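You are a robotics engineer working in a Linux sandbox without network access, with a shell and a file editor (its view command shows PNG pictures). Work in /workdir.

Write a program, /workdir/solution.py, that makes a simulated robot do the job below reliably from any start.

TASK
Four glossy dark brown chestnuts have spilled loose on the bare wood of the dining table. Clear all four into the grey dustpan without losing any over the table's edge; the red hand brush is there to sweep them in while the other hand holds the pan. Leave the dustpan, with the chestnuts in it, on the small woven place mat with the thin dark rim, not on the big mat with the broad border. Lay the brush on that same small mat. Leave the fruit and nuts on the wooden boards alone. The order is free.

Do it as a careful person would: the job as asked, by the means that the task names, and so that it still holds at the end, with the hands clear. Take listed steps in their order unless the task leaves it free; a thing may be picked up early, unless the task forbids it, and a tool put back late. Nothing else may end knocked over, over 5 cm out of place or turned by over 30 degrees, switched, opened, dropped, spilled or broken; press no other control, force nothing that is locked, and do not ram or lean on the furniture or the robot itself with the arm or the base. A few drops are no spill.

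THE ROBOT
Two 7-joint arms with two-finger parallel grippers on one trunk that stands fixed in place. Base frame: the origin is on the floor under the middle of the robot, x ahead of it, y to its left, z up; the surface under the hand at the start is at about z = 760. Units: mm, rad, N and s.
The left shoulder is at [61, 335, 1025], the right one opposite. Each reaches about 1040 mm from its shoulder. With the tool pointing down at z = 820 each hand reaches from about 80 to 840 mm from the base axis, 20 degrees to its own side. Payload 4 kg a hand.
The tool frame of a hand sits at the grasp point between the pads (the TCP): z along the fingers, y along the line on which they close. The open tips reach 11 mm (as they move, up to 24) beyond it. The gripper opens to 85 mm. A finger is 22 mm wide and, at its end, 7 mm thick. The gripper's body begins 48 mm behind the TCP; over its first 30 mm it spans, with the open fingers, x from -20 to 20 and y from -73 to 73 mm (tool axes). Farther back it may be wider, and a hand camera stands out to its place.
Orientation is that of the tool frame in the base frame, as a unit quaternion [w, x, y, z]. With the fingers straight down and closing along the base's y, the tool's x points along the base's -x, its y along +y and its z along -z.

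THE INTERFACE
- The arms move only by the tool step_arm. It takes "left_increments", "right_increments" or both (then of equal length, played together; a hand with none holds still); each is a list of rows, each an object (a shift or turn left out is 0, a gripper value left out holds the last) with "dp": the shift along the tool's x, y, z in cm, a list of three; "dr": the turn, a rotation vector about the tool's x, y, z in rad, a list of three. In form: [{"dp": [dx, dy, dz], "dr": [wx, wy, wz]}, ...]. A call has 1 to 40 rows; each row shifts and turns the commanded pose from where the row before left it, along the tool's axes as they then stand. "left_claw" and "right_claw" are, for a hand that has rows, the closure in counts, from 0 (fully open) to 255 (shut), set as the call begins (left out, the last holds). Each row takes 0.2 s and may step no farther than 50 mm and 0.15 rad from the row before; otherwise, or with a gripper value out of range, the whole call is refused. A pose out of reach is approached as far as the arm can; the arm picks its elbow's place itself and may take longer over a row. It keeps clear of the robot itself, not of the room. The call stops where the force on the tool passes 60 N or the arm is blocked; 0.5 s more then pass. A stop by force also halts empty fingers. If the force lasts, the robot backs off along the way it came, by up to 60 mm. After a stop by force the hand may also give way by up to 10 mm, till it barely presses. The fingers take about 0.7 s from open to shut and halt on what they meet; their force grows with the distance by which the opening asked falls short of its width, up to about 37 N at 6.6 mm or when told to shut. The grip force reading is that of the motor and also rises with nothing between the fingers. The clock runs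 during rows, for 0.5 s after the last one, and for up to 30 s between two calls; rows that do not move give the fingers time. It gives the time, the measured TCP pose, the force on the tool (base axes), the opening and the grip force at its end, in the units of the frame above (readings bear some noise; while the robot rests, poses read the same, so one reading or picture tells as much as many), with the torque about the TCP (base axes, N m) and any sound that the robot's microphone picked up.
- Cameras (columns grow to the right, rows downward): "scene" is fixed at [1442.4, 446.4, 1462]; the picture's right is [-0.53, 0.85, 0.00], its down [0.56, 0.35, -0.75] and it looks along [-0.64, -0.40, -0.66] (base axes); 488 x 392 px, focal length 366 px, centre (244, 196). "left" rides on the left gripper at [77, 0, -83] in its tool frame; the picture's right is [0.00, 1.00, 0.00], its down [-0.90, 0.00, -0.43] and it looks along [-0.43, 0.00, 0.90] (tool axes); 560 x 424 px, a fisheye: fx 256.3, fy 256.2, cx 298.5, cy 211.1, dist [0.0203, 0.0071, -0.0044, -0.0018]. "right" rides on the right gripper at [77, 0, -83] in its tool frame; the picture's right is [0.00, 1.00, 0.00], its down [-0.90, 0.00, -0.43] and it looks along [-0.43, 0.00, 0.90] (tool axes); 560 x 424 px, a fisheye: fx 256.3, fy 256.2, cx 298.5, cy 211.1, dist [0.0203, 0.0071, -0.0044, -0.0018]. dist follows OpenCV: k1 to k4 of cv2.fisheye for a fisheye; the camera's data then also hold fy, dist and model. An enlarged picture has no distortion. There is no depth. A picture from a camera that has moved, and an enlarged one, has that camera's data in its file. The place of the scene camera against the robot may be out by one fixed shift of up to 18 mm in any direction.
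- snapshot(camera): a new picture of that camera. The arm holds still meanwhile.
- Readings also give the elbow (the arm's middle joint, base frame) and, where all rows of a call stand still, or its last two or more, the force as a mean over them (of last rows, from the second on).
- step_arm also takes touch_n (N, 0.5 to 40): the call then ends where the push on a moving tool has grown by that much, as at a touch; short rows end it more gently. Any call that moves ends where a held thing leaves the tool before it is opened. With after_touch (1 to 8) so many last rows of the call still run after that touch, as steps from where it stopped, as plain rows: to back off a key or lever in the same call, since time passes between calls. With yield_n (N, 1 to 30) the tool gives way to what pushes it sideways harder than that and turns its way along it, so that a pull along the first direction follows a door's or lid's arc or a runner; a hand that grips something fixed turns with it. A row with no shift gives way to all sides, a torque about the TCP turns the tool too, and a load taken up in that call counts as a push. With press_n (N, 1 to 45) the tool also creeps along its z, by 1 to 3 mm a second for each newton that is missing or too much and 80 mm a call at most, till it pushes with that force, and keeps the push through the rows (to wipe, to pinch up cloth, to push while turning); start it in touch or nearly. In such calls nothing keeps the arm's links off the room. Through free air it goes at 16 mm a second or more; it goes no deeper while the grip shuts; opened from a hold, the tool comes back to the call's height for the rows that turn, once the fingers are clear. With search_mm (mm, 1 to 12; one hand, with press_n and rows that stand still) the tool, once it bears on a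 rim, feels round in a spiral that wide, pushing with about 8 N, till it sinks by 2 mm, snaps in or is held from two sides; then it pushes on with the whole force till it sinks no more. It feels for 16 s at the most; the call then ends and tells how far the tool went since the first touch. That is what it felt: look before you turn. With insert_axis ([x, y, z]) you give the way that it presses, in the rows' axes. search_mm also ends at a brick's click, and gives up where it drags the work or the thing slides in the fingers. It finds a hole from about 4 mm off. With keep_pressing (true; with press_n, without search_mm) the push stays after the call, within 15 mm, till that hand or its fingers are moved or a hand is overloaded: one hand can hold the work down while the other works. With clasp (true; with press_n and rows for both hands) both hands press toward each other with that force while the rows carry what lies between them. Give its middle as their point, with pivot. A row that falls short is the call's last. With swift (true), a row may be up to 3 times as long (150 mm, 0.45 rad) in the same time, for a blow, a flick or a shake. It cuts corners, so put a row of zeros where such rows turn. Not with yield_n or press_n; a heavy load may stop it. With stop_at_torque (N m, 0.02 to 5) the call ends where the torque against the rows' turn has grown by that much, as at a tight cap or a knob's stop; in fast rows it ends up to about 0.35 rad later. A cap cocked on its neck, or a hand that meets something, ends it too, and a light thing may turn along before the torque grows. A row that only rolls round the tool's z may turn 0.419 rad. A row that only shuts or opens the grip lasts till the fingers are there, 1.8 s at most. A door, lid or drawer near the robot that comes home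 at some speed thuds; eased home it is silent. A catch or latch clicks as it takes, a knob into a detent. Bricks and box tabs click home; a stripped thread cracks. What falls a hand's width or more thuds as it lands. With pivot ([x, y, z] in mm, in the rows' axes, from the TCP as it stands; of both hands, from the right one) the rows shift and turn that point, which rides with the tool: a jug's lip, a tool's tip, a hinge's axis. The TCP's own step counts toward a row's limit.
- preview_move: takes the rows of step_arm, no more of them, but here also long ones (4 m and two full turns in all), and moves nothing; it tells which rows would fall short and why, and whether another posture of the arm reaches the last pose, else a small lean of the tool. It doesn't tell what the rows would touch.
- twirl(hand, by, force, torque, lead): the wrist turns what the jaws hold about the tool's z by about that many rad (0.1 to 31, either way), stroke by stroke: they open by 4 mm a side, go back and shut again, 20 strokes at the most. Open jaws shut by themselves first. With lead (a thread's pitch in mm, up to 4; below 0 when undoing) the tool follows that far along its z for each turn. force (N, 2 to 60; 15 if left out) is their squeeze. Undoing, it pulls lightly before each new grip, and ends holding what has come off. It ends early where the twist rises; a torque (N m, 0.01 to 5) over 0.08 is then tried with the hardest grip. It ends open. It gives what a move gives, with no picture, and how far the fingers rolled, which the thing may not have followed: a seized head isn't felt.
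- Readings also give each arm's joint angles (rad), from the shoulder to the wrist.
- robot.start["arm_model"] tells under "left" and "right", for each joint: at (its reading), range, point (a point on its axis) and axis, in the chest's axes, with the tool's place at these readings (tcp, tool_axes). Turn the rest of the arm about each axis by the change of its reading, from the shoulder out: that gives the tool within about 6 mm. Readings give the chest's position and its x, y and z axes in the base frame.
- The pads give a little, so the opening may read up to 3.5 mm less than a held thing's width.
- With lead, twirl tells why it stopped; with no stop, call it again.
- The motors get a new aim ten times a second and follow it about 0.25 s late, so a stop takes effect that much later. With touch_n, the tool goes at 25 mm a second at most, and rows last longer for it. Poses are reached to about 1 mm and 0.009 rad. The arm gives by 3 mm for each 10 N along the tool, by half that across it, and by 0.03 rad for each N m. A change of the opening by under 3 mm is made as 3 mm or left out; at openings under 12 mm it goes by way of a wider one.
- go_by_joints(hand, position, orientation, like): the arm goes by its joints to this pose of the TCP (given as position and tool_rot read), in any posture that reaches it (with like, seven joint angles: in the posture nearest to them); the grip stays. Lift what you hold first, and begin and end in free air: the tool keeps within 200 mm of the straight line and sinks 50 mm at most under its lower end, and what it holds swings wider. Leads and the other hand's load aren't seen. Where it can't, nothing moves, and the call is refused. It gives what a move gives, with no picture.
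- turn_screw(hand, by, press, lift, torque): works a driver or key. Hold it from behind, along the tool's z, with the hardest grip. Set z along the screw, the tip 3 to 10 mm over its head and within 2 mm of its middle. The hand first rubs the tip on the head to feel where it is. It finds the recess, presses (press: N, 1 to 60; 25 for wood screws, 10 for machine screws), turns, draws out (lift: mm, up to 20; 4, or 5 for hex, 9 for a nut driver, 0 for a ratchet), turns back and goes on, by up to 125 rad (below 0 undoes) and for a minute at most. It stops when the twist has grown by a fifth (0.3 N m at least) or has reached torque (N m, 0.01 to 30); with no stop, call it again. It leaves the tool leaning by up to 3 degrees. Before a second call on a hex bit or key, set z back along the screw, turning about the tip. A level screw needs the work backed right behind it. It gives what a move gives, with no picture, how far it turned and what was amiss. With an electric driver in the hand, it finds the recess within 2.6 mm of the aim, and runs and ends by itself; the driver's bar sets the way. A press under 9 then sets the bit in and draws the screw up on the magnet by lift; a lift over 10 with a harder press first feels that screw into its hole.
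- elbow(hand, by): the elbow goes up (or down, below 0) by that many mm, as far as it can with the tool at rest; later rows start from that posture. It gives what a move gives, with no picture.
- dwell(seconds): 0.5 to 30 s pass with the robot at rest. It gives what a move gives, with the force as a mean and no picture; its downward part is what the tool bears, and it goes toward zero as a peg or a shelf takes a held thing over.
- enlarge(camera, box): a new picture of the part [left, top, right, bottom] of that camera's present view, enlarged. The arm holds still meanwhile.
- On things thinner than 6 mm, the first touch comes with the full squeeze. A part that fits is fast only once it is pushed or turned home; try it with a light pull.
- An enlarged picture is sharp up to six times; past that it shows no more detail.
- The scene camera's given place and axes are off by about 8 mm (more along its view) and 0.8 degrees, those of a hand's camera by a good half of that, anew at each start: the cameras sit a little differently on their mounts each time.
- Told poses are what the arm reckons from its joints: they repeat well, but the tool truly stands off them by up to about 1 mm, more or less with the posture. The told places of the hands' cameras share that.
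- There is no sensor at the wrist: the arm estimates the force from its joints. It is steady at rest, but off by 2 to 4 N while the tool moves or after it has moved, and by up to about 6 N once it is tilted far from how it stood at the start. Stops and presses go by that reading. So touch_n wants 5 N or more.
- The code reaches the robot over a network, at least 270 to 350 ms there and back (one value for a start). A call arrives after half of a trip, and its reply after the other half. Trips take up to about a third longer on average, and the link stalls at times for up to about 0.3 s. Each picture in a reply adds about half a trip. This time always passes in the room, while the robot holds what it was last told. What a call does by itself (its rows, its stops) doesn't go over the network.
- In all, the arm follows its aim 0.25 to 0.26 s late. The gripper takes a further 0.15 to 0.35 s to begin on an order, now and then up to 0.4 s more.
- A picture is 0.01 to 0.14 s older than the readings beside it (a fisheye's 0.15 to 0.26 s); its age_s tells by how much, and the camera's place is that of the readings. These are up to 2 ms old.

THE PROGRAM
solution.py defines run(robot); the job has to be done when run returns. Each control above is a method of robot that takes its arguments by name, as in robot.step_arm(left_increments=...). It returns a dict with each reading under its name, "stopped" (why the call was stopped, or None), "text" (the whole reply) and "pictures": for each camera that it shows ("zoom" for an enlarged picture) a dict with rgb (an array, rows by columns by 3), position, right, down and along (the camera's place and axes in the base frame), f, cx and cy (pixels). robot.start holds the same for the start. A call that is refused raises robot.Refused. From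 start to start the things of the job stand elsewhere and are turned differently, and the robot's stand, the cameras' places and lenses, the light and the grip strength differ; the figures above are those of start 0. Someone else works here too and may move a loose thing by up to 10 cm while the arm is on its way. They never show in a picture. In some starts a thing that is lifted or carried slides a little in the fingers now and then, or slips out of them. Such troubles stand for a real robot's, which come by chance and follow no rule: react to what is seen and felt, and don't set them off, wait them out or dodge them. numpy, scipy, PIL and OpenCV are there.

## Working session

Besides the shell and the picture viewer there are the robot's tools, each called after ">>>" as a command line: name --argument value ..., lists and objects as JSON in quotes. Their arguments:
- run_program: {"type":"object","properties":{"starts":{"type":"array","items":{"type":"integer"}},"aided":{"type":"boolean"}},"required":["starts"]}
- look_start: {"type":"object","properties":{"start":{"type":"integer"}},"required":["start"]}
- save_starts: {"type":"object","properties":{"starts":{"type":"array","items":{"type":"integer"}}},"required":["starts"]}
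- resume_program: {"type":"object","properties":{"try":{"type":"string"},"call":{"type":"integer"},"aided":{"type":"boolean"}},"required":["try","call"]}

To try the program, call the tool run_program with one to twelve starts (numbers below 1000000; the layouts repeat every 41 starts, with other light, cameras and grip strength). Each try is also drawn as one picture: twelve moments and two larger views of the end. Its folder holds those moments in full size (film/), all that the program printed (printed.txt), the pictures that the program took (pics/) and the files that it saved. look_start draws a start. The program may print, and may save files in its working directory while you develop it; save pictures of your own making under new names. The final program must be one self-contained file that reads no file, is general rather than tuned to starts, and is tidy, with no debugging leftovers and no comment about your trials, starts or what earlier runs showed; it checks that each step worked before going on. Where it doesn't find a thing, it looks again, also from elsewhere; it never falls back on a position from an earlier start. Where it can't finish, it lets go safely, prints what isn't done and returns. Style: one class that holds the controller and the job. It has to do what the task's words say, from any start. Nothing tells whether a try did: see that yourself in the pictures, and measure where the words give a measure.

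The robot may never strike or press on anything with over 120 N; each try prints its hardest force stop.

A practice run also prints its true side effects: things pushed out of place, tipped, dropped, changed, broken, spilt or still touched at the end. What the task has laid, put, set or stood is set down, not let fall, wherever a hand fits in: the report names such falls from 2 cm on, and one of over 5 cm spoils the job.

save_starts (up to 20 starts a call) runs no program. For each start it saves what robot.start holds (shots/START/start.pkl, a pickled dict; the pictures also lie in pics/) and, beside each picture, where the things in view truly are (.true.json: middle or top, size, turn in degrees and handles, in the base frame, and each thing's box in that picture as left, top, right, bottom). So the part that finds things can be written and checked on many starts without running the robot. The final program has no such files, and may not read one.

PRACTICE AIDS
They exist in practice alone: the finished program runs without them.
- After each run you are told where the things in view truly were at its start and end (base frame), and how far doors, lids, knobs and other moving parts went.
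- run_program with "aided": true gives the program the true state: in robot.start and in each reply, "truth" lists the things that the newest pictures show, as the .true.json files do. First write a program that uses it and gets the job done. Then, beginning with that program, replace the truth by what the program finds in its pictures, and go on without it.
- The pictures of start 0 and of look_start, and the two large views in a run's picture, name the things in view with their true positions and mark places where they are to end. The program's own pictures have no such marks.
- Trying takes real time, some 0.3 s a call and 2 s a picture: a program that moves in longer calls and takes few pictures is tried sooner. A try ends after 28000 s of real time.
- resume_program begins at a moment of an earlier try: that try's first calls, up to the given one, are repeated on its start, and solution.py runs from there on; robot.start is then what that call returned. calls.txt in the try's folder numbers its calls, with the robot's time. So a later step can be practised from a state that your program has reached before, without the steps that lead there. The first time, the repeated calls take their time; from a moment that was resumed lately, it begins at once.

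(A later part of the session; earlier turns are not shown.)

```bash
cd /workdir && sed -n 1,420p src/d_job.py
```

```text
# ---------------------------------------------------------------- the job

TRAVEL = 1020.0        # height at which an empty hand goes from place to place
LOW = 11.0             # how far a carried thing is lifted
HIGH = 32.0            # and how far over chestnuts and edges
OPENING = 40.0         # how much wider than a grip the fingers open
PARKED = {"left": (1.1, 520), "right": (-1.1, 520)}
LOOKOUTS = [(0, 500), (-0.7, 520), (-0.85, 720), (-0.25, 720), (0.4, 720), (0.75, 520)]
MORE_LOOKOUTS = [(0.2, 420), (-0.45, 400), (-0.55, 740), (0.1, 740), (0.8, 720)]


def lookout(hand, azimuth, radius):
    """A pose from which the hand's camera looks straight down."""
    return np.append(SHOULDER[hand][:2] + radius * heading(azimuth), 1120), upright(azimuth, 0.4)


def within_reach(hand, position, rotation):
    """The pose, shifted toward the shoulder or away from it as far as the arm needs."""
    outward = (position - WRIST * rotation[:, 2] - SHOULDER[hand]) * [1, 1, 0]
    shifts = np.arange(-200, 201, 5.0)
    spots = position + shifts[:, None] * outward / length(outward)
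    slack = posture(hand, spots, rotation)[3]
    return spots[np.argmax(np.minimum(slack, 12) - 0.01 * np.abs(shifts))], rotation


def joints_near(hand, position, rotation):
    """Rough joint angles of the posture with the elbow up."""
    wrist, elbow, roll, _ = posture(hand, position, rotation)
    upper, fore = (elbow - SHOULDER[hand]) / UPPER_ARM, (wrist - elbow) / length(wrist - elbow)
    azimuth = np.arctan2(*(wrist - SHOULDER[hand])[1::-1])
    radial = np.append(heading(azimuth), 0)
    lean = [np.arctan2(link @ radial, link[2]) % (2 * np.pi) for link in (fore, rotation[:, 2])]
    lift = np.arctan2(upper @ radial, upper[2])
    sign = 1 if hand == "right" else -1
    return [sign * azimuth, lift, 0, lean[0] - lift, 0, lean[1] - lean[0], sign * roll]


class Sweeper:
    """Moves the arms, keeps track of what lies on the table, and does the job."""

    def __init__(self, robot):
        self.robot = robot
        self.reading = robot.start
        self.scene = None
        self.things = {}
        self.snags, self.refused = [], []
        self.misses = np.zeros((0, 2))
        self.carries = 0
        self.mat_home, self.slipped = None, False

    # ------------------------------------------------------------ arms

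    def pose(self, hand):
        w, x, y, z = self.reading[hand + "_tool_rot"]
        return (np.array(self.reading[hand + "_position"], float),
                Rotation.from_quat([x, y, z, w]).as_matrix())

    def held_by(self, hand):
        return next((t for t in self.things.values() if t.grip and t.grip.hand == hand), None)

    def rows(self, hand, poses, step=45.0, swing=0.14):
        position, rotation = self.pose(hand)
        rows = []
        for spot, axes in poses:
            spin = Rotation.from_matrix(rotation.T @ axes).as_rotvec()
            count = int(max(length(spot - position) / step, length(spin) / swing)) + 1
            for _ in range(count):
                rows.append({"dp": ((spot - position) @ rotation / count / 10).tolist(),
                             "dr": (spin / count).tolist()})
                rotation = rotation @ turn(spin / count)
            position = spot
        return rows

    def play(self, rows, **options):
        """Play rows for one hand or both; tells whether they were stopped."""
        count = max(map(len, rows.values())) + 1
        for first in range(0, count, 40):
            self.reading = self.robot.step_arm(**options, **{
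                hand + "_increments": (own + [{}] * count)[first:min(first + 40, count)]
                for hand, own in rows.items()})
            self.follow_grips()
            if self.reading["stopped"]:
                return True
        return False

    def follow_grips(self):
        """Held things go with the hands, unless they have slipped out."""
        for name, thing in self.things.items():
            if thing.grip:
                position, rotation = self.pose(thing.grip.hand)
                yaw = np.arctan2(rotation[0, 1], -rotation[1, 1]) - thing.grip.yaw
                thing.place = in_frame([*position[:2], yaw], *-thing.grip.point[:2], 0)
                if self.reading[thing.grip.hand + "_finger_gap"] < 0.35 * thing.grip.width:
                    thing.grip, self.slipped = None, True
                    raise RuntimeError(f"the {name} slipped out of the fingers")

    def move(self, hand, poses, step=45.0, swing=0.14, **options):
        stopped = self.play({hand: self.rows(hand, poses, step, swing)}, **options)
        position, rotation = self.pose(hand)
        if stopped or length(position - poses[-1][0]) > 12 or np.trace(
                rotation.T @ poses[-1][1]) < 2.99:
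            self.note_snag(hand, position, rotation)
            raise RuntimeError(f"the {hand} hand didn't get there: {self.reading['stopped']}")

    def note_snag(self, hand, position, rotation):
        """A pose at which a hand fails for the second time is kept out of later plans."""
        if any(other == hand and length(spot - position) < 40 for other, spot in self.snags):
            self.refused.append((hand, position, rotation))
        self.snags.append((hand, position))

    def check_reach(self, thing, poses):
        """Make sure that the arm can take a held thing through poses."""
        hand, poses = thing.grip.hand, poses[::-1][::len(poses) // 30 + 1][::-1]
        preview = self.robot.preview_move(**{hand + "_increments": self.rows(hand, poses, 1e4, 9)})
        miss = re.search(r"fall short\D*(\d+)", preview["text"])
        if miss:
            self.note_snag(hand, *poses[min(int(miss.group(1)), len(poses)) - 1])
            raise RuntimeError(f"the {hand} arm can't take the {thing.grip.name} that way")

    def set_fingers(self, hand, gap):
        self.play({hand: [{}] * 4}, **{hand + "_claw": int(np.clip(3 * (85 - gap), 0, 255))})

    def rise(self, hand):
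        position, rotation = self.pose(hand)
        if position[2] < TRAVEL - 20:
            self.play({hand: self.rows(hand, [
                within_reach(hand, position + [0, 0, 60], rotation),
                within_reach(hand, np.append(position[:2], TRAVEL), rotation)])})

    def go_by_joints(self, hand, position, rotation):
        x, y, z, w = Rotation.from_matrix(rotation).as_quat().tolist()
        self.reading = self.robot.go_by_joints(
            hand=hand, position=position.tolist(), orientation=[w, x, y, z],
            like=[float(angle) for angle in joints_near(hand, position, rotation)])

    def travel(self, hand, position, rotation):
        """Take an empty hand to a pose through the free air above all things."""
        self.rise(hand)
        above = within_reach(hand, np.append(position[:2], max(position[2], TRAVEL)), rotation)
        try:
            self.go_by_joints(hand, *above)
        except self.robot.Refused:
            self.play({hand: self.rows(hand, [above])})
            self.go_by_joints(hand, *above)
        if length(self.pose(hand)[0] - position) > 12:
            self.move(hand, [within_reach(hand, position, rotation)])

    def make_room(self, hand):
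        """Park the other hand at its side, unless it holds something."""
        other = HANDS[hand == "left"]
        parked = lookout(other, *PARKED[other])
        if not self.held_by(other) and length(self.pose(other)[0] - parked[0]) > 30:
            self.travel(other, *parked)

    # ------------------------------------------------------------ looking

    def view(self, hand):
        other = HANDS[hand == "left"]
        arm = arm_balls(other, *self.pose(other), self.reading[other + "_finger_gap"],
                        np.array(self.reading[other + "_elbow"], float))
        picture = self.robot.snapshot(camera=hand)["pictures"][hand]
        return make_view(picture, arm * [1, 1, 1, 1.35] + [0, 0, TABLE, 0],
                         (*self.pose(hand), self.reading[hand + "_finger_gap"]))

    def look_around(self, lookouts):
        for hand in HANDS:
            self.rise(hand)
        for hand in HANDS[::-1] if self.pose("right")[0][1] > -150 else HANDS:
            self.travel(hand, *lookout(hand, *lookouts[0]))
        views = [self.view(hand) for hand in HANDS]
        for spot in lookouts[1:]:
            self.play({hand: self.rows(hand, [lookout(hand, *spot)]) for hand in HANDS})
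            views += [self.view(hand) for hand in HANDS]
        return views

    def look_at(self, point):
        hand = min(HANDS, key=lambda hand: length(point - SHOULDER[hand][:2]))
        offset = point - SHOULDER[hand][:2]
        self.make_room(hand)
        self.travel(hand, *lookout(hand, np.arctan2(offset[1], offset[0]),
                                   np.clip(length(offset) - 20, 290, 740)))
        return self.view(hand)

    def look_closer(self, views, wanted, enough, cells):
        """Add views while so many wanted cells show with less than enough weight."""
        count = len(views)
        for _ in range(4):
            thin = wanted & (sum(view.weight[::4, ::4] for view in views) < enough)
            if thin.sum() < cells:
                break
            density = cv2.GaussianBlur(np.float32(thin), (0, 0), 10) * thin
            point = COARSE_GRID.reshape(-1, 2)[density.argmax()]
            views.append(self.look_at(point))
            wanted = wanted & (length(COARSE_GRID - point) > 150)
        return len(views) > count

    def survey(self):
        """With empty hands, find the table's edge, the things and all that is in the way."""
        views = self.look_around(LOOKOUTS)
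        x, y = np.moveaxis(COARSE_GRID, -1, 0)
        inland = to_local(find_edge(views), COARSE_GRID)[..., 0]
        within = (length(COARSE_GRID) < 1050) & (x > np.where(np.abs(y) < 450, 220, 120))
        self.look_closer(views, within & (inland > -180), 0.6, 100)
        for again in (True, False):
            mat, fits = find_mat(views), {name: find_thing(views, name) for name in OTHER}
            missing = [name for name, found in {"mat": mat, **fits}.items() if found is None]
            if not missing:
                self.things = {name: SimpleNamespace(look=fit.look, place=fit.place, grip=None,
                                                     load=np.zeros((0, 2)))
                               for name, fit in fits.items()}
                self.scene = SimpleNamespace(edge=find_edge(views), mat=mat, refused=self.refused,
                                             nuts=np.zeros((0, 2)))
                self.mat_home = self.mat_home if self.slipped else mat
                if self.count_chestnuts(views) or not again:
                    break
            if not again:
                raise RuntimeError("can't find the " + " or the ".join(missing))
            views += self.look_around(MORE_LOOKOUTS)
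        heights, apart = self.heights(views), nearest(COARSE_GRID, self.scene.nuts)
        doubtful = within & (inland > -100) & (apart < np.where(heights > 0, 280, 20))
        if self.look_closer(views, doubtful, 1.5, 3):
            self.count_chestnuts(views)
            heights = self.heights(views)
        self.scene.field = obstacle_field(heights)

    def heights(self, views):
        known = [(thing.look, thing.place) for thing in self.things.values()]
        known += [("chestnut", (*nut, 0)) for nut in self.scene.nuts] + [("mat", self.scene.mat)]
        return find_heights(views, self.scene.edge, known)

    def count_chestnuts(self, views):
        """Bring the chestnuts up to date; tells whether all are accounted for."""
        scene, pan, brush = self.scene, self.things["pan"], self.things["brush"]
        score, support, load = find_chestnuts(views, pan.place, brush)
        pan.load = pan.load if load is None else load
        score[(to_local(scene.edge, GRID)[..., 0] < 5) | (length(GRID) > 1150)] = 0
        found = peaks(score, 0.4, 10)
        found = found[(length(found[:, None, :2] - self.misses) < 15).sum(1) < 2]
        found[:, 2] += 0.15 * (nearest(found[:, :2], scene.nuts) < 30)
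        found = found[np.argsort(-found[:, 2])]
        for nut in scene.nuts[sample(support, scene.nuts) < 0.45]:
            found[length(found[:, :2] - nut) < 28, :2] = nut
        unclear = (support < 0.2) | (cv2.dilate(score, disc(3)) > 0.25)
        hidden = scene.nuts[sample(unclear, scene.nuts) & (nearest(scene.nuts, found) > 30)]
        count = max(CHESTNUTS - len(pan.load) - len(hidden), (found[:, 2] > 0.7).sum())
        scene.nuts = np.concatenate([found[found[:, 2] > 0.48][:count, :2], hidden])
        return len(scene.nuts) + len(pan.load) >= CHESTNUTS

    def glance(self, **names):
        """Look at things, each by the hand that is over it; tells whether all is where it was."""
        views, same = [self.view(hand) for hand in names.values()], True
        for name, view in zip(names, views):
            thing = self.things[name]
            fit = refine([view], thing.look, thing.place)
            if thing.grip:
                shifted = name == "pan" and way_between(fit.place, thing.place) > 25
                if thing.grip.work and (shifted or fit.quality < 0.6):
                    raise RuntimeError(f"the {name} has shifted in the fingers")
                continue
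            if fit.quality < 0.6 or way_between(fit.place, thing.place) > 25:
                fit, same = find_thing(views, name), False
            if fit is None or fit.look == UPTURNED:
                raise RuntimeError(f"the {name} isn't as it was")
            thing.look, thing.place = fit.look, fit.place
        before = self.scene.nuts
        known = len(before) + len(self.things["pan"].load)
        if not self.count_chestnuts(views) and known >= CHESTNUTS:
            self.scene.nuts = np.concatenate([self.scene.nuts, before])
            raise RuntimeError("a chestnut isn't where it was")
        return same and (nearest(self.scene.nuts, before) < 25).all()

    # ------------------------------------------------------------ handling

    def ground(self, thing, places):
        """The height of what a thing would stand on at places."""
        foot = to_base(places, PAN_FOOT if thing.look == "pan" else BODIES[thing.look].foot)
        return MAT_HEIGHT * (on_mat(self.scene, foot).max(-1) > 0)

    def held_pose(self, thing, place, lift, pitch=0.0):
        """The hand's pose for a thing lifted that far off the table, its front raised by pitch."""
        position, rotation = tool_pose(thing.grip, place, thing.sag + lift)
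        return position, turn(np.append(-pitch * heading(place[2] + np.pi / 2), 0)) @ rotation

    def take(self, grip):
        """Grip a thing; tells whether it was still where the plan had it."""
        thing, hand = self.things[grip.name], grip.hand
        position, rotation = tool_pose(grip, thing.place)
        try:
            self.travel(hand, position - 110 * rotation[:, 2] + [0, 0, 50], rotation)
        except self.robot.Refused:
            self.note_snag(hand, position, rotation)
            raise
        self.set_fingers(hand, grip.width + OPENING)
        if not self.glance(**{grip.name: hand}):
            return False
        position, rotation = tool_pose(grip, thing.place, self.ground(thing, thing.place))
        self.move(hand, [within_reach(hand, position + [0, 0, 55], rotation)])
        self.move(hand, [(position, rotation)], 5, touch_n=8)
        self.set_fingers(hand, 0)
        if not 0.5 * grip.width < self.reading[hand + "_finger_gap"] < grip.width + 6:
            self.set_fingers(hand, grip.width + OPENING)
            self.note_snag(hand, position, rotation)
            raise RuntimeError(f"the fingers missed the {grip.name}")
        thing.grip, thing.sag, thing.down = changed(grip), 0.0, True
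        self.follow_grips()
        return self.glance(**{grip.name: hand})

    def carry(self, thing, path):
        """Carry a thing along a path, just off the table but well over chestnuts and edges."""
        hand, loaded = thing.grip.hand, len(thing.load) > 0
        places = trace(np.concatenate([[thing.place], path[1:]]), 12.0 if loaded else 18.0)
        over = ((nut_gap(self.scene, thing.look, places) < 10)
                | (footing(self.scene, thing.look, places) < 0)
                | astride(self.scene, thing.look, places))
        lifts = np.where(ndimage.maximum_filter1d(over, 5), HIGH, LOW)
        pitch = 0.035 if loaded else 0.01
        poses = [self.held_pose(thing, place, lift, pitch) for place, lift in zip(places, lifts)]
        self.check_reach(thing, poses)
        thing.down = False
        self.move(hand, poses[:1], 8)
        self.move(hand, poses)
        self.carries += 1

    def lower(self, thing):
        """Lower a thing till it is borne; tells whether that was at the height expected.

        The hand is on its way down before it feels, or the joints' friction would pass for a
        touch. After an early touch it feels again from higher up, as bristles that drag are bent.
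        """
        hand, ground, expected = thing.grip.hand, self.ground(thing, thing.place), thing.sag
        pitch = -0.02 * (thing.look == "pan")
        position, rotation = self.held_pose(thing, thing.place, ground - expected, pitch)
        for lift in (0, 22):
            top = np.append(position[:2], self.pose(hand)[0][2] + lift)
            self.move(hand, [(top, rotation), (top - [0, 0, 3], rotation)], 8, 0.03)
            thing.down = self.play(
                {hand: self.rows(hand, [(position - [0, 0, 9], rotation)], 2)}, touch_n=6)
            thing.sag = max(self.pose(hand)[0][2] - position[2], -2)
            if thing.sag < expected + 4:
                break
        return thing.down and thing.sag < expected + DROOP

    def set_down(self, thing):
        """Stand a held thing on the table. Where that feels wrong, a chestnut may lie under it."""
        if nut_gap(self.scene, thing.look, thing.place) < -3:
            raise RuntimeError(f"a chestnut lies where the {thing.grip.name} was to stand")
        if not self.lower(thing):
            self.note_snag(thing.grip.hand, *self.pose(thing.grip.hand))
            self.slipped = True
            suspect = to_base(thing.place, BODIES[thing.look].middle)
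            self.scene.nuts = np.concatenate([self.scene.nuts, suspect])
            raise RuntimeError(f"the {thing.grip.name} has slid in the fingers or is on something")

    def release(self, thing):
        """Press a drooped thing flat, and let it settle between the loosened fingers."""
        hand, width = thing.grip.hand, thing.grip.width
        if thing.sag > 4:
            position, rotation = self.pose(hand)
            flat = position - [0, 0, thing.sag - 1]
            self.play({hand: self.rows(hand, [(flat, rotation)], 2)}, touch_n=12)
        thing.grip = None
        for slack in (6, OPENING):
            self.set_fingers(hand, width + slack)
        self.rise(hand)

    def follow(self, legs):
        """Go through the legs of a plan; tells whether the plan held to its end."""
        for leg in legs:
            thing = self.things[leg.grip.name]
            self.make_room(leg.grip.hand)
            if not thing.grip and not self.take(leg.grip):
                return False
            if way_between(trace(leg.path), thing.place).max() > 5:
                self.carry(thing, leg.path)
            if not thing.down and (leg.leave or thing.look == "pan"
                                   or footing(self.scene, thing.look, thing.place) > 0):
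                self.set_down(thing)
            if leg.leave:
                self.release(thing)
        return True

    # ------------------------------------------------------------ sweeping

    def stroke(self, way, taken):
        """Push the chestnuts along with the bristles just off the table, then draw back."""
        brush, pan = self.things["brush"], self.things["pan"]
        hand, face = brush.grip.hand, BODIES[brush.look].face
        places = line(brush.place, way.stroke[-1], 5.0)
        inside = PAN_LIP + face - to_local(pan.place, places)[:, 0] if way.inside else -100
        lifts = 3 + np.maximum(ndimage.maximum_filter1d(self.ground(brush, places), 7),
                               ramp(inside, -25, 5) * (4 + self.ground(pan, pan.place)))
        poses = [self.held_pose(brush, place, lift) for place, lift in zip(places, lifts)]
        self.check_reach(brush, poses)
        brush.down = False
        self.move(hand, poses[:1], 6)
        self.move(hand, poses, touch_n=15)
        nuts, self.scene.nuts = self.scene.nuts[taken], self.scene.nuts[~taken]
        nuts += way.direction * ((brush.place[:2] - nuts) @ way.direction + face + 13)[:, None]
        if way.inside:
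            pan.load = np.concatenate([pan.load, to_local(pan.place, nuts)])
            self.carry(brush, plan_draw_out(self.scene, self.things)[0].path)
        else:
            self.carry(brush, places[[-1, -7]])
            self.scene.nuts = np.concatenate([self.scene.nuts, nuts])

    def sweep(self):
        """Plan and make one stroke; tells whether there was a way to do so."""
        if not self.follow(plan_draw_out(self.scene, self.things)):
            return True
        plan = (plan_sweep(self.scene, self.things)
                or plan_sweep(changed(self.scene, field=self.scene.field + 15), self.things))
        if plan is None:
            return False
        way, legs = plan
        aims = self.scene.nuts[way.taken]
        if not self.follow(legs) or not self.glance(pan=way.pan_grip.hand, brush=way.grip.hand):
            return True
        if (nearest(aims, self.scene.nuts) > 18).any():
```

```bash
cd /workdir && sed -n 420,560p src/d_job.py; cat src/z_debug.py; cat build.sh
```

```text
        if (nearest(aims, self.scene.nuts) > 18).any():
            return True
        self.stroke(way, nearest(self.scene.nuts, aims) <= 18)
        self.glance(pan=way.pan_grip.hand, brush=way.grip.hand)
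        missed = self.scene.nuts[nearest(self.scene.nuts, aims) < 12]
        if len(missed):
            self.misses = np.concatenate([self.misses, missed])
            raise RuntimeError("the brush didn't move what looks like a chestnut")
        return True

    def let_go(self):
        """Set down whatever the hands hold, where it can stand, and lift them clear."""
        for thing in reversed(self.things.values()):
            for _ in range(4):
                with contextlib.suppress(RuntimeError, self.robot.Refused):
                    if thing.grip:
                        self.find_rest(thing)
                        self.release(thing)
            with contextlib.suppress(RuntimeError, self.robot.Refused):
                if thing.grip and footing(self.scene, thing.look, thing.place) > -20:
                    self.lower(thing)
                    self.release(thing)
        for hand in HANDS:
            if not self.held_by(hand):
                self.rise(hand)

    def find_rest(self, thing):
        """Stand a held thing where it can be left."""
        if thing.grip.name == "brush":
            for leg in plan_draw_out(self.scene, self.things):
                self.carry(thing, leg.path)
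        legs = plan_rest(self.scene, self.things, thing.grip.name)
        if legs is None:
            raise RuntimeError(f"there is no room for the {thing.grip.name}")
        for leg in legs:
            self.carry(thing, leg.path)
        if not thing.down:
            self.set_down(thing)

    def mat_shifted(self):
        """Whether a thing that slipped has pushed the mat out of its place."""
        return length(self.scene.mat[:2] - self.mat_home[:2]) > 35

    def drag_mat(self):
        """Put the mat back, with all that lies on it, by the tips of the shut fingers."""
        plan = plan_drag(self.scene, self.things, self.mat_home)
        if plan is None:
            raise RuntimeError("there is no free spot to drag the mat by")
        grip, path = plan
        hand, (position, rotation) = grip.hand, tool_pose(grip, path[0])
        self.make_room(hand)
        self.travel(hand, position + [0, 0, 150], rotation)
        self.set_fingers(hand, 0)
        self.move(hand, [(position + [0, 0, 70], rotation)])
        self.move(hand, [(position + [0, 0, 8], rotation)], 5, touch_n=8)
        if self.play({hand: self.rows(hand, [(position - [0, 0, 15], rotation)], 2)}, touch_n=6):
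            lift = self.pose(hand)[0][2] - position[2]
            rows = self.rows(hand, [tool_pose(grip, place, lift) for place in path])
            self.play({hand: [{}] * 10 + rows}, press_n=35)
        self.rise(hand)
        self.set_fingers(hand, OPENING)

    def topple_brush(self):
        """Roll the upturned brush onto its side, where it can be gripped and can sweep."""
        plan = plan_topple(self.scene, self.things)
        if plan is None:
            raise RuntimeError("there is no room to turn the brush over")
        hand, poses = plan
        position, rotation = poses[0]
        self.make_room(hand)
        self.travel(hand, position + [0, 0, 150], rotation)
        self.set_fingers(hand, 70)
        self.move(hand, [within_reach(hand, position + [0, 0, 60], rotation)])
        self.move(hand, poses[:1], 5, touch_n=8)
        self.set_fingers(hand, 22)
        try:
            self.move(hand, poses, touch_n=20)
        finally:
            self.set_fingers(hand, 55)
            position, rotation = self.pose(hand)
            self.move(hand, [(position - 60 * rotation[:, 2], rotation)], 8)

    def undone(self):
        """What the last survey shows is left to do."""
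        if self.scene is None:
            return ["the things weren't found"]
        left = [f"the {name} isn't on the small mat" for name, thing in self.things.items()
                if mat_margin(self.scene, thing.look, thing.place) < 0]
        loose = max(CHESTNUTS - len(self.things["pan"].load), len(self.scene.nuts))
        return (left + [f"{loose} of the chestnuts not in the pan"] * (loose > 0)
                + ["the mat is out of its place"] * int(self.mat_shifted()))

    def work(self):
        if self.things["brush"].look == UPTURNED:
            self.topple_brush()
            return
        for _ in range(30):
            if not len(self.scene.nuts) or not self.sweep():
                break
        for _ in range(6):
            if self.follow(plan_draw_out(self.scene, self.things)):
                legs = plan_tidy(self.scene, self.things)
                if legs is None:
                    raise RuntimeError("there is no way to the mat")
                if self.follow(legs):
                    break
        if self.mat_shifted() and not any(map(self.held_by, HANDS)):
            self.drag_mat()

    def run(self):
        idle = 0
        for _ in range(20):
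            carries = self.carries
            try:
                self.survey()
                if not self.undone():
                    print("Done: the pan with the chestnuts and the brush are on the small mat.")
                    return
                self.work()
            except (RuntimeError, self.robot.Refused) as trouble:
                print(f"Looking again, as {trouble}.")
            self.let_go()
            idle = idle + 1 if self.carries == carries else 0
            if idle == 5 or any(map(self.held_by, HANDS)):
                break
        print("Not done: " + "; ".join(self.undone() or ["the end wasn't checked"]) + ".")


def run(robot):
    Sweeper(robot).run()


# ======== debug wrapper (development builds only)
import pickle, time, traceback
_log = open('log.txt', 'w'); _shots = []; _times = {}; _calls = open('moves.txt', 'w')
def _ps(p): return f"({p[0]:.0f},{p[1]:.0f},{np.degrees(wrap(p[2])):.0f})"
def _gs(g): return f"{g.name}:{g.hand[0]}{tuple(int(x) for x in g.point[:2])}{'+' if abs(g.yaw)<.1 else '-' if g.yaw>3 else '>'}{g.tilt}"
def _L(s, *a): print(f"[{s.reading['time_s']:.0f} c{s.robot.n}]", *a, file=_log, flush=True)
class _Robot:
    def __init__(s, r): s.r = r; s.start = r.start; s.Refused = r.Refused; s.n = 0; s.truth = {}; s.job = None
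    def __getattr__(s, k):
        def call(**a):
            t0 = time.time(); out = getattr(s.r, k)(**a); s.n += 1; _times[k] = _times.get(k, 0) + round(time.time() - t0, 1)
            if k == 'step_arm':
                h = 'left' if 'left_increments' in a else 'right'
                print(s.n, out['time_s'], f'r{time.time()-t0:.1f}', h, len(a[h+'_increments']), a.get('touch_n', ''), out[h+'_position'], 'F', out[h+'_ft_force'], out[h+'_wrist_torque'], out[h+'_finger_gap'], (out['stopped'] or '')[:50], file=_calls, flush=True)
            if out.get('stopped') and 'as much as was asked' not in out['stopped']: print(f'   c{s.n} STOP', out['stopped'], file=_log)
            if k == 'preview_move' and 'every row' not in out['text']: print('   PREVIEW', out['text'][:260], file=_log)
            if k == 'snapshot':
                j = s.job; pic = dict(out['pictures'][a['camera']]); pic['rgb'] = cv2.imencode('.png', pic['rgb'])[1]
                s.truth = out.get('truth') or []
                _shots.append(dict(call=s.n, hand=a['camera'], pic=pic, truth=s.truth, reading={k: v for k, v in j.reading.items() if k not in ('pictures', 'truth')},
                                   things={n: changed(t) for n, t in j.things.items()}, nuts=None if j.scene is None else j.scene.nuts.copy()))
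            return out
        return call
def _state(s):
    o = ' '.join(f"{t.look}{_ps(t.place)}" for t in s.things.values())
    if s.scene is not None: o += ' nuts ' + ' '.join(f'({x:.0f},{y:.0f})' for x, y in s.scene.nuts) + ' load ' + ' '.join(f'({x:.0f},{y:.0f})' for x, y in s.things['pan'].load)
    return o
def _err(s, names):
    o = ''
    for n in names:
        for t in s.robot.truth:
            if t['name'] == {'pan': 'dustpan', 'brush': 'hand brush'}[n] and 'centre' in t:
                T = np.array([*t['centre'][:2], np.radians(t['yaw'])]); e = to_local(T, s.things[n].place)
                o += f" E{n}({e[0]:.0f},{e[1]:.0f},{np.degrees(wrap(s.things[n].place[2]-T[2])):.1f} z{t['centre'][2]:.0f} t{t.get('tilt')})"
    T = np.array([t['centre'][:2] for t in s.robot.truth if t['name'] == 'chestnut' and 'centre' in t]).reshape(-1, 2)
    if len(T): o += ' Enuts ' + ' '.join(f'{d:.0f}' for d in nearest(s.scene.nuts, T))
    return o
def _wrap(name, before=None, after=None):
    f = getattr(Sweeper, name)
    def g(s, *a, **k):
        if before and not (name == 'follow' and not a[0]): _L(s, name, before(s, *a))
        try: r = f(s, *a, **k)
        except Exception as e:
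            if not getattr(e, 'seen', 0): _L(s, 'EXC in', name, repr(e)[:300], '|', _state(s)); e.seen = 1
            raise
        if after: _L(s, name, after(s, r, *a, **k))
        return r
    setattr(Sweeper, name, g)
_wrap('survey', None, lambda s, r: _state(s) + ' mat' + _ps(s.scene.mat) + ' edge' + _ps(s.scene.edge))
_wrap('glance', None, lambda s, r, **n: f"{'ok' if r else 'CHANGED'} {_state(s).split(' nuts')[1]}" + _err(s, n))
_wrap('take', lambda s, g: _gs(g) + _ps(s.things[g.name].place))
_wrap('carry', None, lambda s, r, t, p: t.look + ' ' + ''.join(_ps(x) for x in p[1:]) + f" j{np.round(s.reading[t.grip.hand+'_joint angles'],1)}")
_wrap('stroke', lambda s, w, t: f"{'IN' if w.inside else 'gather'} {w.taken.sum()} cost {w.cost:.0f} {_ps(w.stroke[0])}->{_ps(w.stroke[-1])}", lambda s, r, w, t: f"sag {s.things['brush'].sag:.1f}")
_wrap('follow', lambda s, legs: ''.join((l.grip.name[0].upper() if l.grip.hand == 'left' else l.grip.name[0]) + '.' * l.leave for l in legs))
_wrap('look_at', lambda s, p: np.round(p))
_wrap('lower', None, lambda s, r, t: f"{'ok' if r else 'WRONG'} sag {t.sag:.1f}")
_wrap('let_go', lambda s: '')
_wrap('work')
_wrap('drag_mat', lambda s: _ps(s.scene.mat) + _ps(s.mat_home), lambda s, r: 'done')
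_wrap('release', lambda s, t: f'{t.look} sag {t.sag:.0f}')
_wrap('topple_brush', lambda s: '', lambda s, r: 'done')
_plans = []
def _keep(f):
    def g(scene, things, *a):
        t0 = time.time(); state = (f.__name__, changed(scene, field=np.int8(np.clip(scene.field[:34], -5, 120)), refused=list(scene.refused)), {n: changed(t) for n, t in things.items()})
        r = f(scene, things, *a); _plans.append(state)
        if r is None or time.time() - t0 > 20: print(f'   {f.__name__} #{len(_plans)-1} {"NONE" if r is None else ""} {time.time()-t0:.0f}s', file=_log, flush=True)
        return r
    return g
plan_sweep, plan_tidy = _keep(plan_sweep), _keep(plan_tidy)
def run(robot):
    r = _Robot(robot); r.job = Sweeper(r); t0 = time.time()
    try: r.job.run()
    except Exception: traceback.print_exc(file=_log); print(traceback.format_exc()[-600:])
    finally:
        pickle.dump(_shots, open('shots.pkl', 'wb'))
        import gzip; pickle.dump(_plans, gzip.open('plans.pkl.gz', 'wb'))
        _L(r.job, f'END real {time.time()-t0:.0f}s pictures {len(_shots)} mem {__import__("resource").getrusage(0).ru_maxrss//1024} ' + ' '.join(f'{k} {v:.0f}' for k, v in _times.items()))
#!/bin/sh
cd /workdir; cat src/a_head.py src/b_vision.py src/c_plan.py src/d_job.py > solution.py
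[ "$1" = final ] || cat src/z_debug.py >> solution.py
python3 -c "import ast;ast.parse(open('solution.py').read())" && wc -l solution.py
```

```bash
cd /workdir && sed -n 1,380p src/c_plan.py
```

```text
# ---------------------------------------------------------------- planning

SHOULDER = {"left": np.array([60.0, 335.0, 1025.0]), "right": np.array([60.0, -335.0, 1025.0])}
UPPER_ARM, FOREARM, WRIST = 421.0, 314.0, 309.5
REACH = 728.0
SWING = 130.0          # mm of way that a turn of one rad counts for
REGRIP = 500.0         # mm of way that a change of grip counts for
HEAD = 60.0            # the middle of the bristles along the brush
BEHIND = 34.0          # from a chestnut's middle to the brush's face where that comes down
DEEP = 78.0            # how far into the pan the brush's face goes
DROOP = 7.0            # a held thing that touches down this much early has slid in the fingers
OTHER = {"pan": "brush", "brush": "pan"}


def string(start, end, radius):
    """Balls (x, y, z, radius) along a line."""
    count = int(length(np.subtract(end, start)) / (1.4 * radius)) + 2
    return np.column_stack([np.linspace(start, end, count), np.full(count, radius)])


def make_grips(name, ways):
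    """Grips from rows of: grasp point, the camera's side, tilts, width, cost, fit for the work."""
    return [SimpleNamespace(name=name, hand=hand, point=np.array(point, float), yaw=yaw, tilt=tilt,
                            width=width, cost=cost, work=work)
            for hand in HANDS for point, yaw, tilts, width, cost, work in ways for tilt in tilts]


def pan_body():
    ways = [((-85, 0, 44), 0, (0.75,), 22, 0, True), ((-85, 0, 44), 0, (0.35,), 22, 60, True),
            ((-85, 0, 44), 0, (0, 0.95), 22, 100, False),
            ((-100, 0, 47), np.pi, (0, 0.4), 22, 60, False)]
    for wall in (-121, 121):
        ways += [((20, wall, 34), np.pi, (0, 0.4, 0.75), 3, 130, False),
                 ((45, wall, 28), np.pi, (1.0,), 3, 400, False),
                 ((20, wall, 35), 0, (0, 0.4), 3, 140, False),
                 ((-42, 0.55 * wall, 38), -np.copysign(np.pi / 2, wall), (0.4, 0.8), 3, 180, False)]
    balls = np.concatenate([
        mirrored(string((160, 111, 8), (-32, 111, 44), 14)),
        string((-32, -90, 44), (-32, 90, 44), 14), string((160, -90, 0), (160, 90, 0), 14),
        mirrored(string((10, 50, 0), (115, 50, 0), 50)), string((-55, 0, 44), (-160, 0, 55), 13)])
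    return SimpleNamespace(balls=balls, grips=make_grips("pan", ways),
                           foot=box(-10, 100, 55, 0, 0), middle=np.array([[45.0, 0]]), overhang=-25)


def brush_body(side):
    """The brush on its bristles (side 0), or toppled with them pointing to that side."""
    y, z = (-24 * side, 26) if side else (0, 62)
    ways = [((-49, y, z), 0, (0.3,), 22, 0, True), ((-54, y, z), 0, (0.7,), 22, 100, True),
            ((-46, y, z), np.pi, (0,), 22, 100, True), ((-46, y, z), np.pi, (0.4,), 22, 60, False),
            ((-46, y, z), 0, (0,), 22, 40, False), ((-105, y, z + 4), 0, (0.8,), 22, 300, False)]
    if side:
        slant = 0.065 * side
        ways = [(point, yaw + slant, *rest) for point, yaw, *rest in ways]
        balls = np.concatenate([mirrored(string((0, 19, 18), (122, 19, 18), 21)),
                                string((-30, y, 18), (-130, 1.2 * y, 18), 13)])
    else:
        ways += [((30, 0, 56), np.pi, (0, 0.4, 0.8), 36, 70, False),
                 ((60, 0, 56), 0, (0, 0.5), 36, 100, False),
                 ((100, 0, 56), np.pi, (0.4, 0.8), 36, 250, False)]
        balls = np.concatenate([string((0, 0, 45), (122, 0, 45), 21),
                                string((-30, 0, 60), (-130, 0, 66), 13)])
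    face = 39.0 if side else 19.0
    return SimpleNamespace(balls=balls, grips=make_grips("brush", ways), face=face, overhang=60,
                           foot=box(-14, 136, face, 0, 0), middle=np.array([[25.0, 0]]), side=side)


BODIES = {"pan": pan_body(), "brush": brush_body(0), UPTURNED: brush_body(0),
          "brush, bristles left": brush_body(1), "brush, bristles right": brush_body(-1)}


def upright(yaw, tilt):
    """Tool axes with the camera toward yaw and the fingers leaning that way by tilt."""
    c, s = np.cos(tilt), np.sin(tilt)
    return turn(np.multiply.outer(yaw, [0, 0, 1.0])) @ np.array([[c, 0, s], [0, -1, 0], [s, 0, -c]])


def tool_pose(grip, places, lift=0.0):
    places = np.asarray(places, float)
    position = to_base(places, grip.point[None])[..., 0, :] + [0, 0, TABLE + lift]
    return position, upright(places[..., 2] + grip.yaw, grip.tilt)


def dot(a, b):
    return (a * b).sum(-1)


def posture(hand, position, rotation):
    """The arm with its elbow up: wrist, elbow, the tool's roll, and the slack to its limits."""
    x, y, z = np.moveaxis(rotation, -1, 0)
    wrist = position - WRIST * z
    far = length(wrist - SHOULDER[hand])[..., None]
    along = (wrist - SHOULDER[hand]) / far
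    side = np.cross([0, 0, 1.0], along)
    side /= length(side)[..., None] + 1e-9
    out = np.minimum((UPPER_ARM ** 2 - FOREARM ** 2 + far ** 2) / (2 * far), UPPER_ARM)
    up = np.sqrt(UPPER_ARM ** 2 - out ** 2)
    elbow = SHOULDER[hand] + out * along + up * np.cross(along, side)
    forearm = (wrist - elbow) / length(wrist - elbow)[..., None]
    straight = dot(forearm, z)
    hinge = side - (dot(side, z) / (1.001 + straight))[..., None] * (forearm + z)
    roll = np.arctan2(dot(hinge, x), -dot(hinge, y))
    slack = np.min([REACH - far[..., 0], far[..., 0] - 280, wrist[..., 0] - 90,
                    200 * (straight + 0.33), 200 * (2.7 - np.abs(roll))], 0)
    return wrist, elbow, roll, slack


def arm_balls(hand, position, rotation, gap, elbow=None):
    """Balls (x, y, height above the table, radius) that stand for a hand and its arm."""
    wrist, elbow_up = posture(hand, position, rotation)[:2]
    elbow = elbow_up if elbow is None else elbow
    own = np.concatenate([
        mirrored([(0, gap / 2 + 3, 11, 12), (0, gap / 2 + 10, -20, 17), (0, 46, -58, 26)]),
        [(77, 0, -95, 30), (0, 0, -100, 45), (0, 0, -160, 48), (0, 0, -230, 48)]])
    centres = [position[..., None, :] + own[:, :3] @ np.swapaxes(rotation, -1, -2)]
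    for start, end in ((wrist, elbow), (elbow, SHOULDER[hand])):
        shares = np.arange(4)[:, None] / 4
        centres.append(start[..., None, :] + shares * (end - start)[..., None, :])
    centres = np.concatenate(centres, -2) - [0, 0, TABLE]
    radii = np.broadcast_to(np.append(own[:, 3], [55.0] * 8), centres.shape[:-1])
    return np.concatenate([centres, radii[..., None]], -1)


def obstacle_field(heights):
    """Distance to the other things, with a margin, in cells of (height, x, y)."""
    grown = np.maximum(cv2.dilate(heights, disc(2)), cv2.dilate(heights * (heights > 90), disc(3)))
    solid = COARSE * np.arange(34)[:, None, None] < grown + COARSE * (grown > 0)
    field = np.full((76,) + heights.shape, 120, np.float32)
    field[:34] = np.minimum(COARSE * ndimage.distance_transform_edt(~solid) - COARSE / 2, 120)
    return field


def voxel_of(points):
    return np.concatenate([points[..., 2:3] / COARSE, cell_of(points, COARSE)], -1)


def balls_of(thing):
    """Balls that stand for a thing and for the arm that holds it."""
    balls = to_base(thing.place, BODIES[thing.look].balls)
    if thing.grip is None:
        return balls
    pose = tool_pose(thing.grip, thing.place)
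    return np.concatenate([balls, arm_balls(thing.grip.hand, *pose, thing.grip.width)], -2)


def make_space(scene, balls=()):
    """The room that is left beside the other things, these balls and the chestnuts."""
    field = scene.field.copy()

    def add(ball):
        middle, reach = voxel_of(ball), ball[3] / COARSE + 8
        window = tuple(slice(int(np.clip(m - reach, 0, n)), int(np.clip(m + reach + 1, 0, n)))
                       for m, n in zip(middle, field.shape))
        apart = np.sqrt(sum((axis - m) ** 2 for axis, m in zip(np.ogrid[window], middle)))
        np.minimum(field[window], COARSE * apart - ball[3] - 6, out=field[window])

    for ball in balls:
        add(ball)
    flat = field[:10].min(0)
    nuts = np.full(flat.shape, 200.0)
    for nut in scene.nuts:
        add(np.array([*nut, 0, 12]))
        nuts = np.minimum(nuts, length(COARSE_GRID - nut) - NUT_RADIUS)
    return SimpleNamespace(field=field, flats=np.stack([flat, nuts]), edge=scene.edge,
                           mat=scene.mat, nuts=scene.nuts, refused=scene.refused)


def on_table(space, points):
    return to_local(space.edge, points)[..., 0]


def on_mat(space, points):
    return (MAT_SIZE / 2 - np.abs(to_local(space.mat, points))).min(-1)


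def toll(slack, comfort):
    """0 with comfortable slack, 3 with almost none, and no way without."""
    return np.where(slack > 0, 3 * ramp(slack, comfort, 0) ** 2, np.inf)


def way_between(a, b):
    return np.hypot(length(a[..., :2] - b[..., :2]), SWING * wrap(a[..., 2] - b[..., 2]))


def thing_room(space, look, places):
    """How far a thing keeps from obstacles and from chestnuts, and its weight from the edge."""
    body = BODIES[look]
    balls = to_base(places, body.balls)
    room, nuts = (sample(space.flats, balls, COARSE) - balls[..., 3]).min(-1)
    inland = on_table(space, to_base(places, body.middle))[..., 0]
    return np.minimum(room, inland + body.overhang), nuts, inland


def pose_room(space, hand, position, rotation, gap):
    """The least slack of the arm in its limits and beside obstacles."""
    slack = posture(hand, position, rotation)[3]
    for other, spot, axes in space.refused:
        if other == hand:
            apart = length(position - spot) + 150 * length((rotation - axes).reshape(-1, 9))
            slack = np.minimum(slack, apart - 70)
    able = slack > -80
    balls = arm_balls(hand, position[able], rotation[able], gap)
    index = np.clip(np.rint(voxel_of(balls)).astype(int), 0, np.array(space.field.shape) - 1)
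    clear = (space.field[tuple(np.moveaxis(index, -1, 0))] - balls[..., 3]).min(-1)
    slack[able] = np.minimum(slack[able], clear)
    return slack


def arm_room(space, grip, places):
    poses = tool_pose(grip, places.reshape(-1, 3))
    return pose_room(space, grip.hand, *poses, grip.width + 30).reshape(places.shape[:-1])


def footing(space, look, places):
    """How far a thing's foot keeps from the table's edge."""
    return on_table(space, to_base(places, BODIES[look].foot)).min(-1)


def astride(space, look, places):
    """Whether a thing is over the mat's edge, or nearly."""
    inside = on_mat(space, to_base(places, BODIES[look].balls[:, :2]))
    return (inside.max(-1) > -25) & (inside.min(-1) < 15)


def nut_gap(scene, look, places):
    """How far a thing keeps from the chestnuts."""
    balls = to_base(places, BODIES[look].balls)
    return (nearest(balls, scene.nuts) - balls[..., 3]).min(-1) - NUT_RADIUS


def rest_room(space, look, places):
    """How well a thing can be left at places: on the table, level and clear of chestnuts."""
    room = np.minimum(footing(space, look, places) - 5, thing_room(space, look, places)[1] - 12)
    if look == "brush":
        inside = on_mat(space, to_base(places, BODIES[look].foot))
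        room = np.minimum(room, np.maximum(inside.min(-1), -inside.max(-1)) - 5)
    return room


def excused(slack, places, start_slack, start):
    """A thing that is already in a tight spot may leave it."""
    return slack + max(4 - start_slack, 0) * ramp(way_between(places, start), 150, 70)


def thing_toll(space, thing, places):
    """The cost of a mm of way. It is high over chestnuts, which a drooping thing would push."""
    room, nuts, inland = thing_room(space, thing.look, places)
    room = excused(room, places, thing_room(space, thing.look, thing.place)[0], thing.place)
    return (1 + toll(room, 35) + 2 * ramp(nuts, 20, 5) + 25 * ramp(nuts, 10, 0)
            + 5 * ramp(inland, 70, 0) + 0.7 * astride(space, thing.look, places))


def arm_toll(space, thing, grip, places):
    slack = arm_room(space, grip, places)
    if grip is thing.grip:
        slack = excused(slack, places, arm_room(space, grip, thing.place), thing.place)
    return toll(slack, 25)


def line(a, b, step=8.0):
    """Places from a to b, turning the short way."""
    change = np.append(b[:2] - a[:2], wrap(b[2] - a[2]))
    return a + np.linspace(0, 1, int(way_between(a, b) / step) + 2)[:, None] * change


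def trace(path, step=8.0):
    return np.concatenate([path[:1]] + [line(a, b, step)[1:] for a, b in zip(path, path[1:])])


def line_cost(space, thing, grip, a, b):
    places = line(a, b)
    tolls = thing_toll(space, thing, places) + arm_toll(space, thing, grip, places)
    return tolls.mean() * max(way_between(a, b), 1e-3)


def straighten(space, thing, grip, path):
    """Cut the corners of a path wherever that costs no more."""
    steps = [np.nan_to_num(line_cost(space, thing, grip, a, b), posinf=12 * way_between(a, b))
             for a, b in zip(path, path[1:])]
    kept = [0]
    while kept[-1] < len(path) - 1:
        first = kept[-1]
        kept.append(next((last for last in range(len(path) - 1, first + 1, -1)
                          if line_cost(space, thing, grip, path[first], path[last])
                          <= 1.05 * sum(steps[first:last])), first + 1))
    return path[kept]


def all_places(xs, ys):
    return np.stack(np.meshgrid(xs, ys, np.arange(24) * np.pi / 12), -1).reshape(-1, 3)


def lattice(space, step):
    places = all_places(np.arange(100, 1200, step), np.arange(-1150, 1151, step))
    return places[(on_table(space, places) > -70) & (length(places[:, :2]) < 1180)]


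def plan_legs(space, thing, grips, end, end_cost):
    """The cheapest legs that take a thing to an end, with a change of grip between them.

    end is a place to try beside the lattice, and end_cost(grip, places, is_end) is the cost of
    stopping at places. None if there is no way.
    """
    held = thing.grip
    if held and end_cost(held, end[None], np.array([True]))[0] == 0:
        straight = line_cost(space, thing, held, thing.place, end)
        if straight < 2 * way_between(thing.place, end) + 100:
            return [SimpleNamespace(grip=held, path=np.array([thing.place, end]), leave=False)]
    nodes = np.concatenate([[thing.place, end], lattice(space, 25.0)])
    base = np.concatenate([thing_toll(space, thing, part) for part in np.array_split(nodes, 10)])
    usable = np.isfinite(base)
    nodes, base, is_end = nodes[usable], base[usable], (np.arange(len(nodes)) == 1)[usable]
    count = len(nodes)
    tree = cKDTree(np.column_stack([nodes[:, :2], SWING * heading(nodes[:, 2])]))
    a, b = tree.query_pairs(44, output_type="ndarray").T
    span = way_between(nodes[a], nodes[b]) + 0.01
    rest = REGRIP + 40 * toll(rest_room(space, thing.look, nodes), 25)
    grips = list(grips) + ([held] if held else [])
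    tolls = [arm_toll(space, thing, grip, nodes) for grip in grips]

    arrival = np.where(np.arange(count) == 0, 0.0, np.inf)
    stages, best = [], (np.inf, 0, 0, 0)
    while len(stages) < 5 and arrival.min() < best[0]:
        costs, parents = np.full((len(grips), count), np.inf), {}
        for number, (grip, extra) in enumerate(zip(grips, tolls)):
            entry = arrival + (0 if grip is held else grip.cost + 120 * extra)
            sources = np.flatnonzero(np.isfinite(entry))
            if not len(sources) or (held and (grip is held) == bool(stages)):
                continue
            weight = span * (base[a] + extra[a] + base[b] + extra[b]) / 2
            ok = np.isfinite(weight)
            graph = sparse.csr_matrix(
                (np.concatenate([weight[ok], weight[ok], entry[sources] + 1]),
                 (np.concatenate([a[ok], b[ok], np.full(len(sources), count)]),
                  np.concatenate([b[ok], a[ok], sources]))), (count + 1, count + 1))
            reached, parents[number] = dijkstra(graph, indices=count, return_predecessors=True)
            costs[number] = reached[:count] + 60 * extra
            near = np.flatnonzero(costs[number] < best[0])
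            if len(near):
                total = costs[number, near] + end_cost(grip, nodes[near], is_end[near])
                best = min(best, (total.min(), len(stages), number, near[total.argmin()]))
        stages.append((parents, costs.argmin(0)))
        arrival = costs.min(0) + rest
    if not np.isfinite(best[0]):
        return None

    _, last, number, node = best
    legs = []
    for stage in range(last, -1, -1):
        number = number if stage == last else stages[stage][1][node]
        parents, path = stages[stage][0][number], [node]
        while parents[path[-1]] != count:
            path.append(parents[path[-1]])
        node = path[-1]
        legs.insert(0, SimpleNamespace(grip=grips[number], leave=stage < last, path=straighten(
            space, thing, grips[number], nodes[path[::-1]])))
    return legs


def changed(thing, **values):
    return SimpleNamespace(**{**vars(thing), **values})


def after(things, legs):
    """The things as they will be after these legs."""
    things = dict(things)
    for leg in legs:
        things[leg.grip.name] = changed(things[leg.grip.name], place=leg.path[-1],
                                        grip=None if leg.leave else changed(leg.grip))
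    return things


def free_grips(thing, other):
    """Grips by a hand that doesn't hold the other thing, and that spare the thing's load."""
    return [grip for grip in BODIES[thing.look].grips
            if not (other and other.grip and other.grip.hand == grip.hand)
            and (length(thing.load - grip.point[:2]) > 50 * (grip.width < 10)).all()]
```

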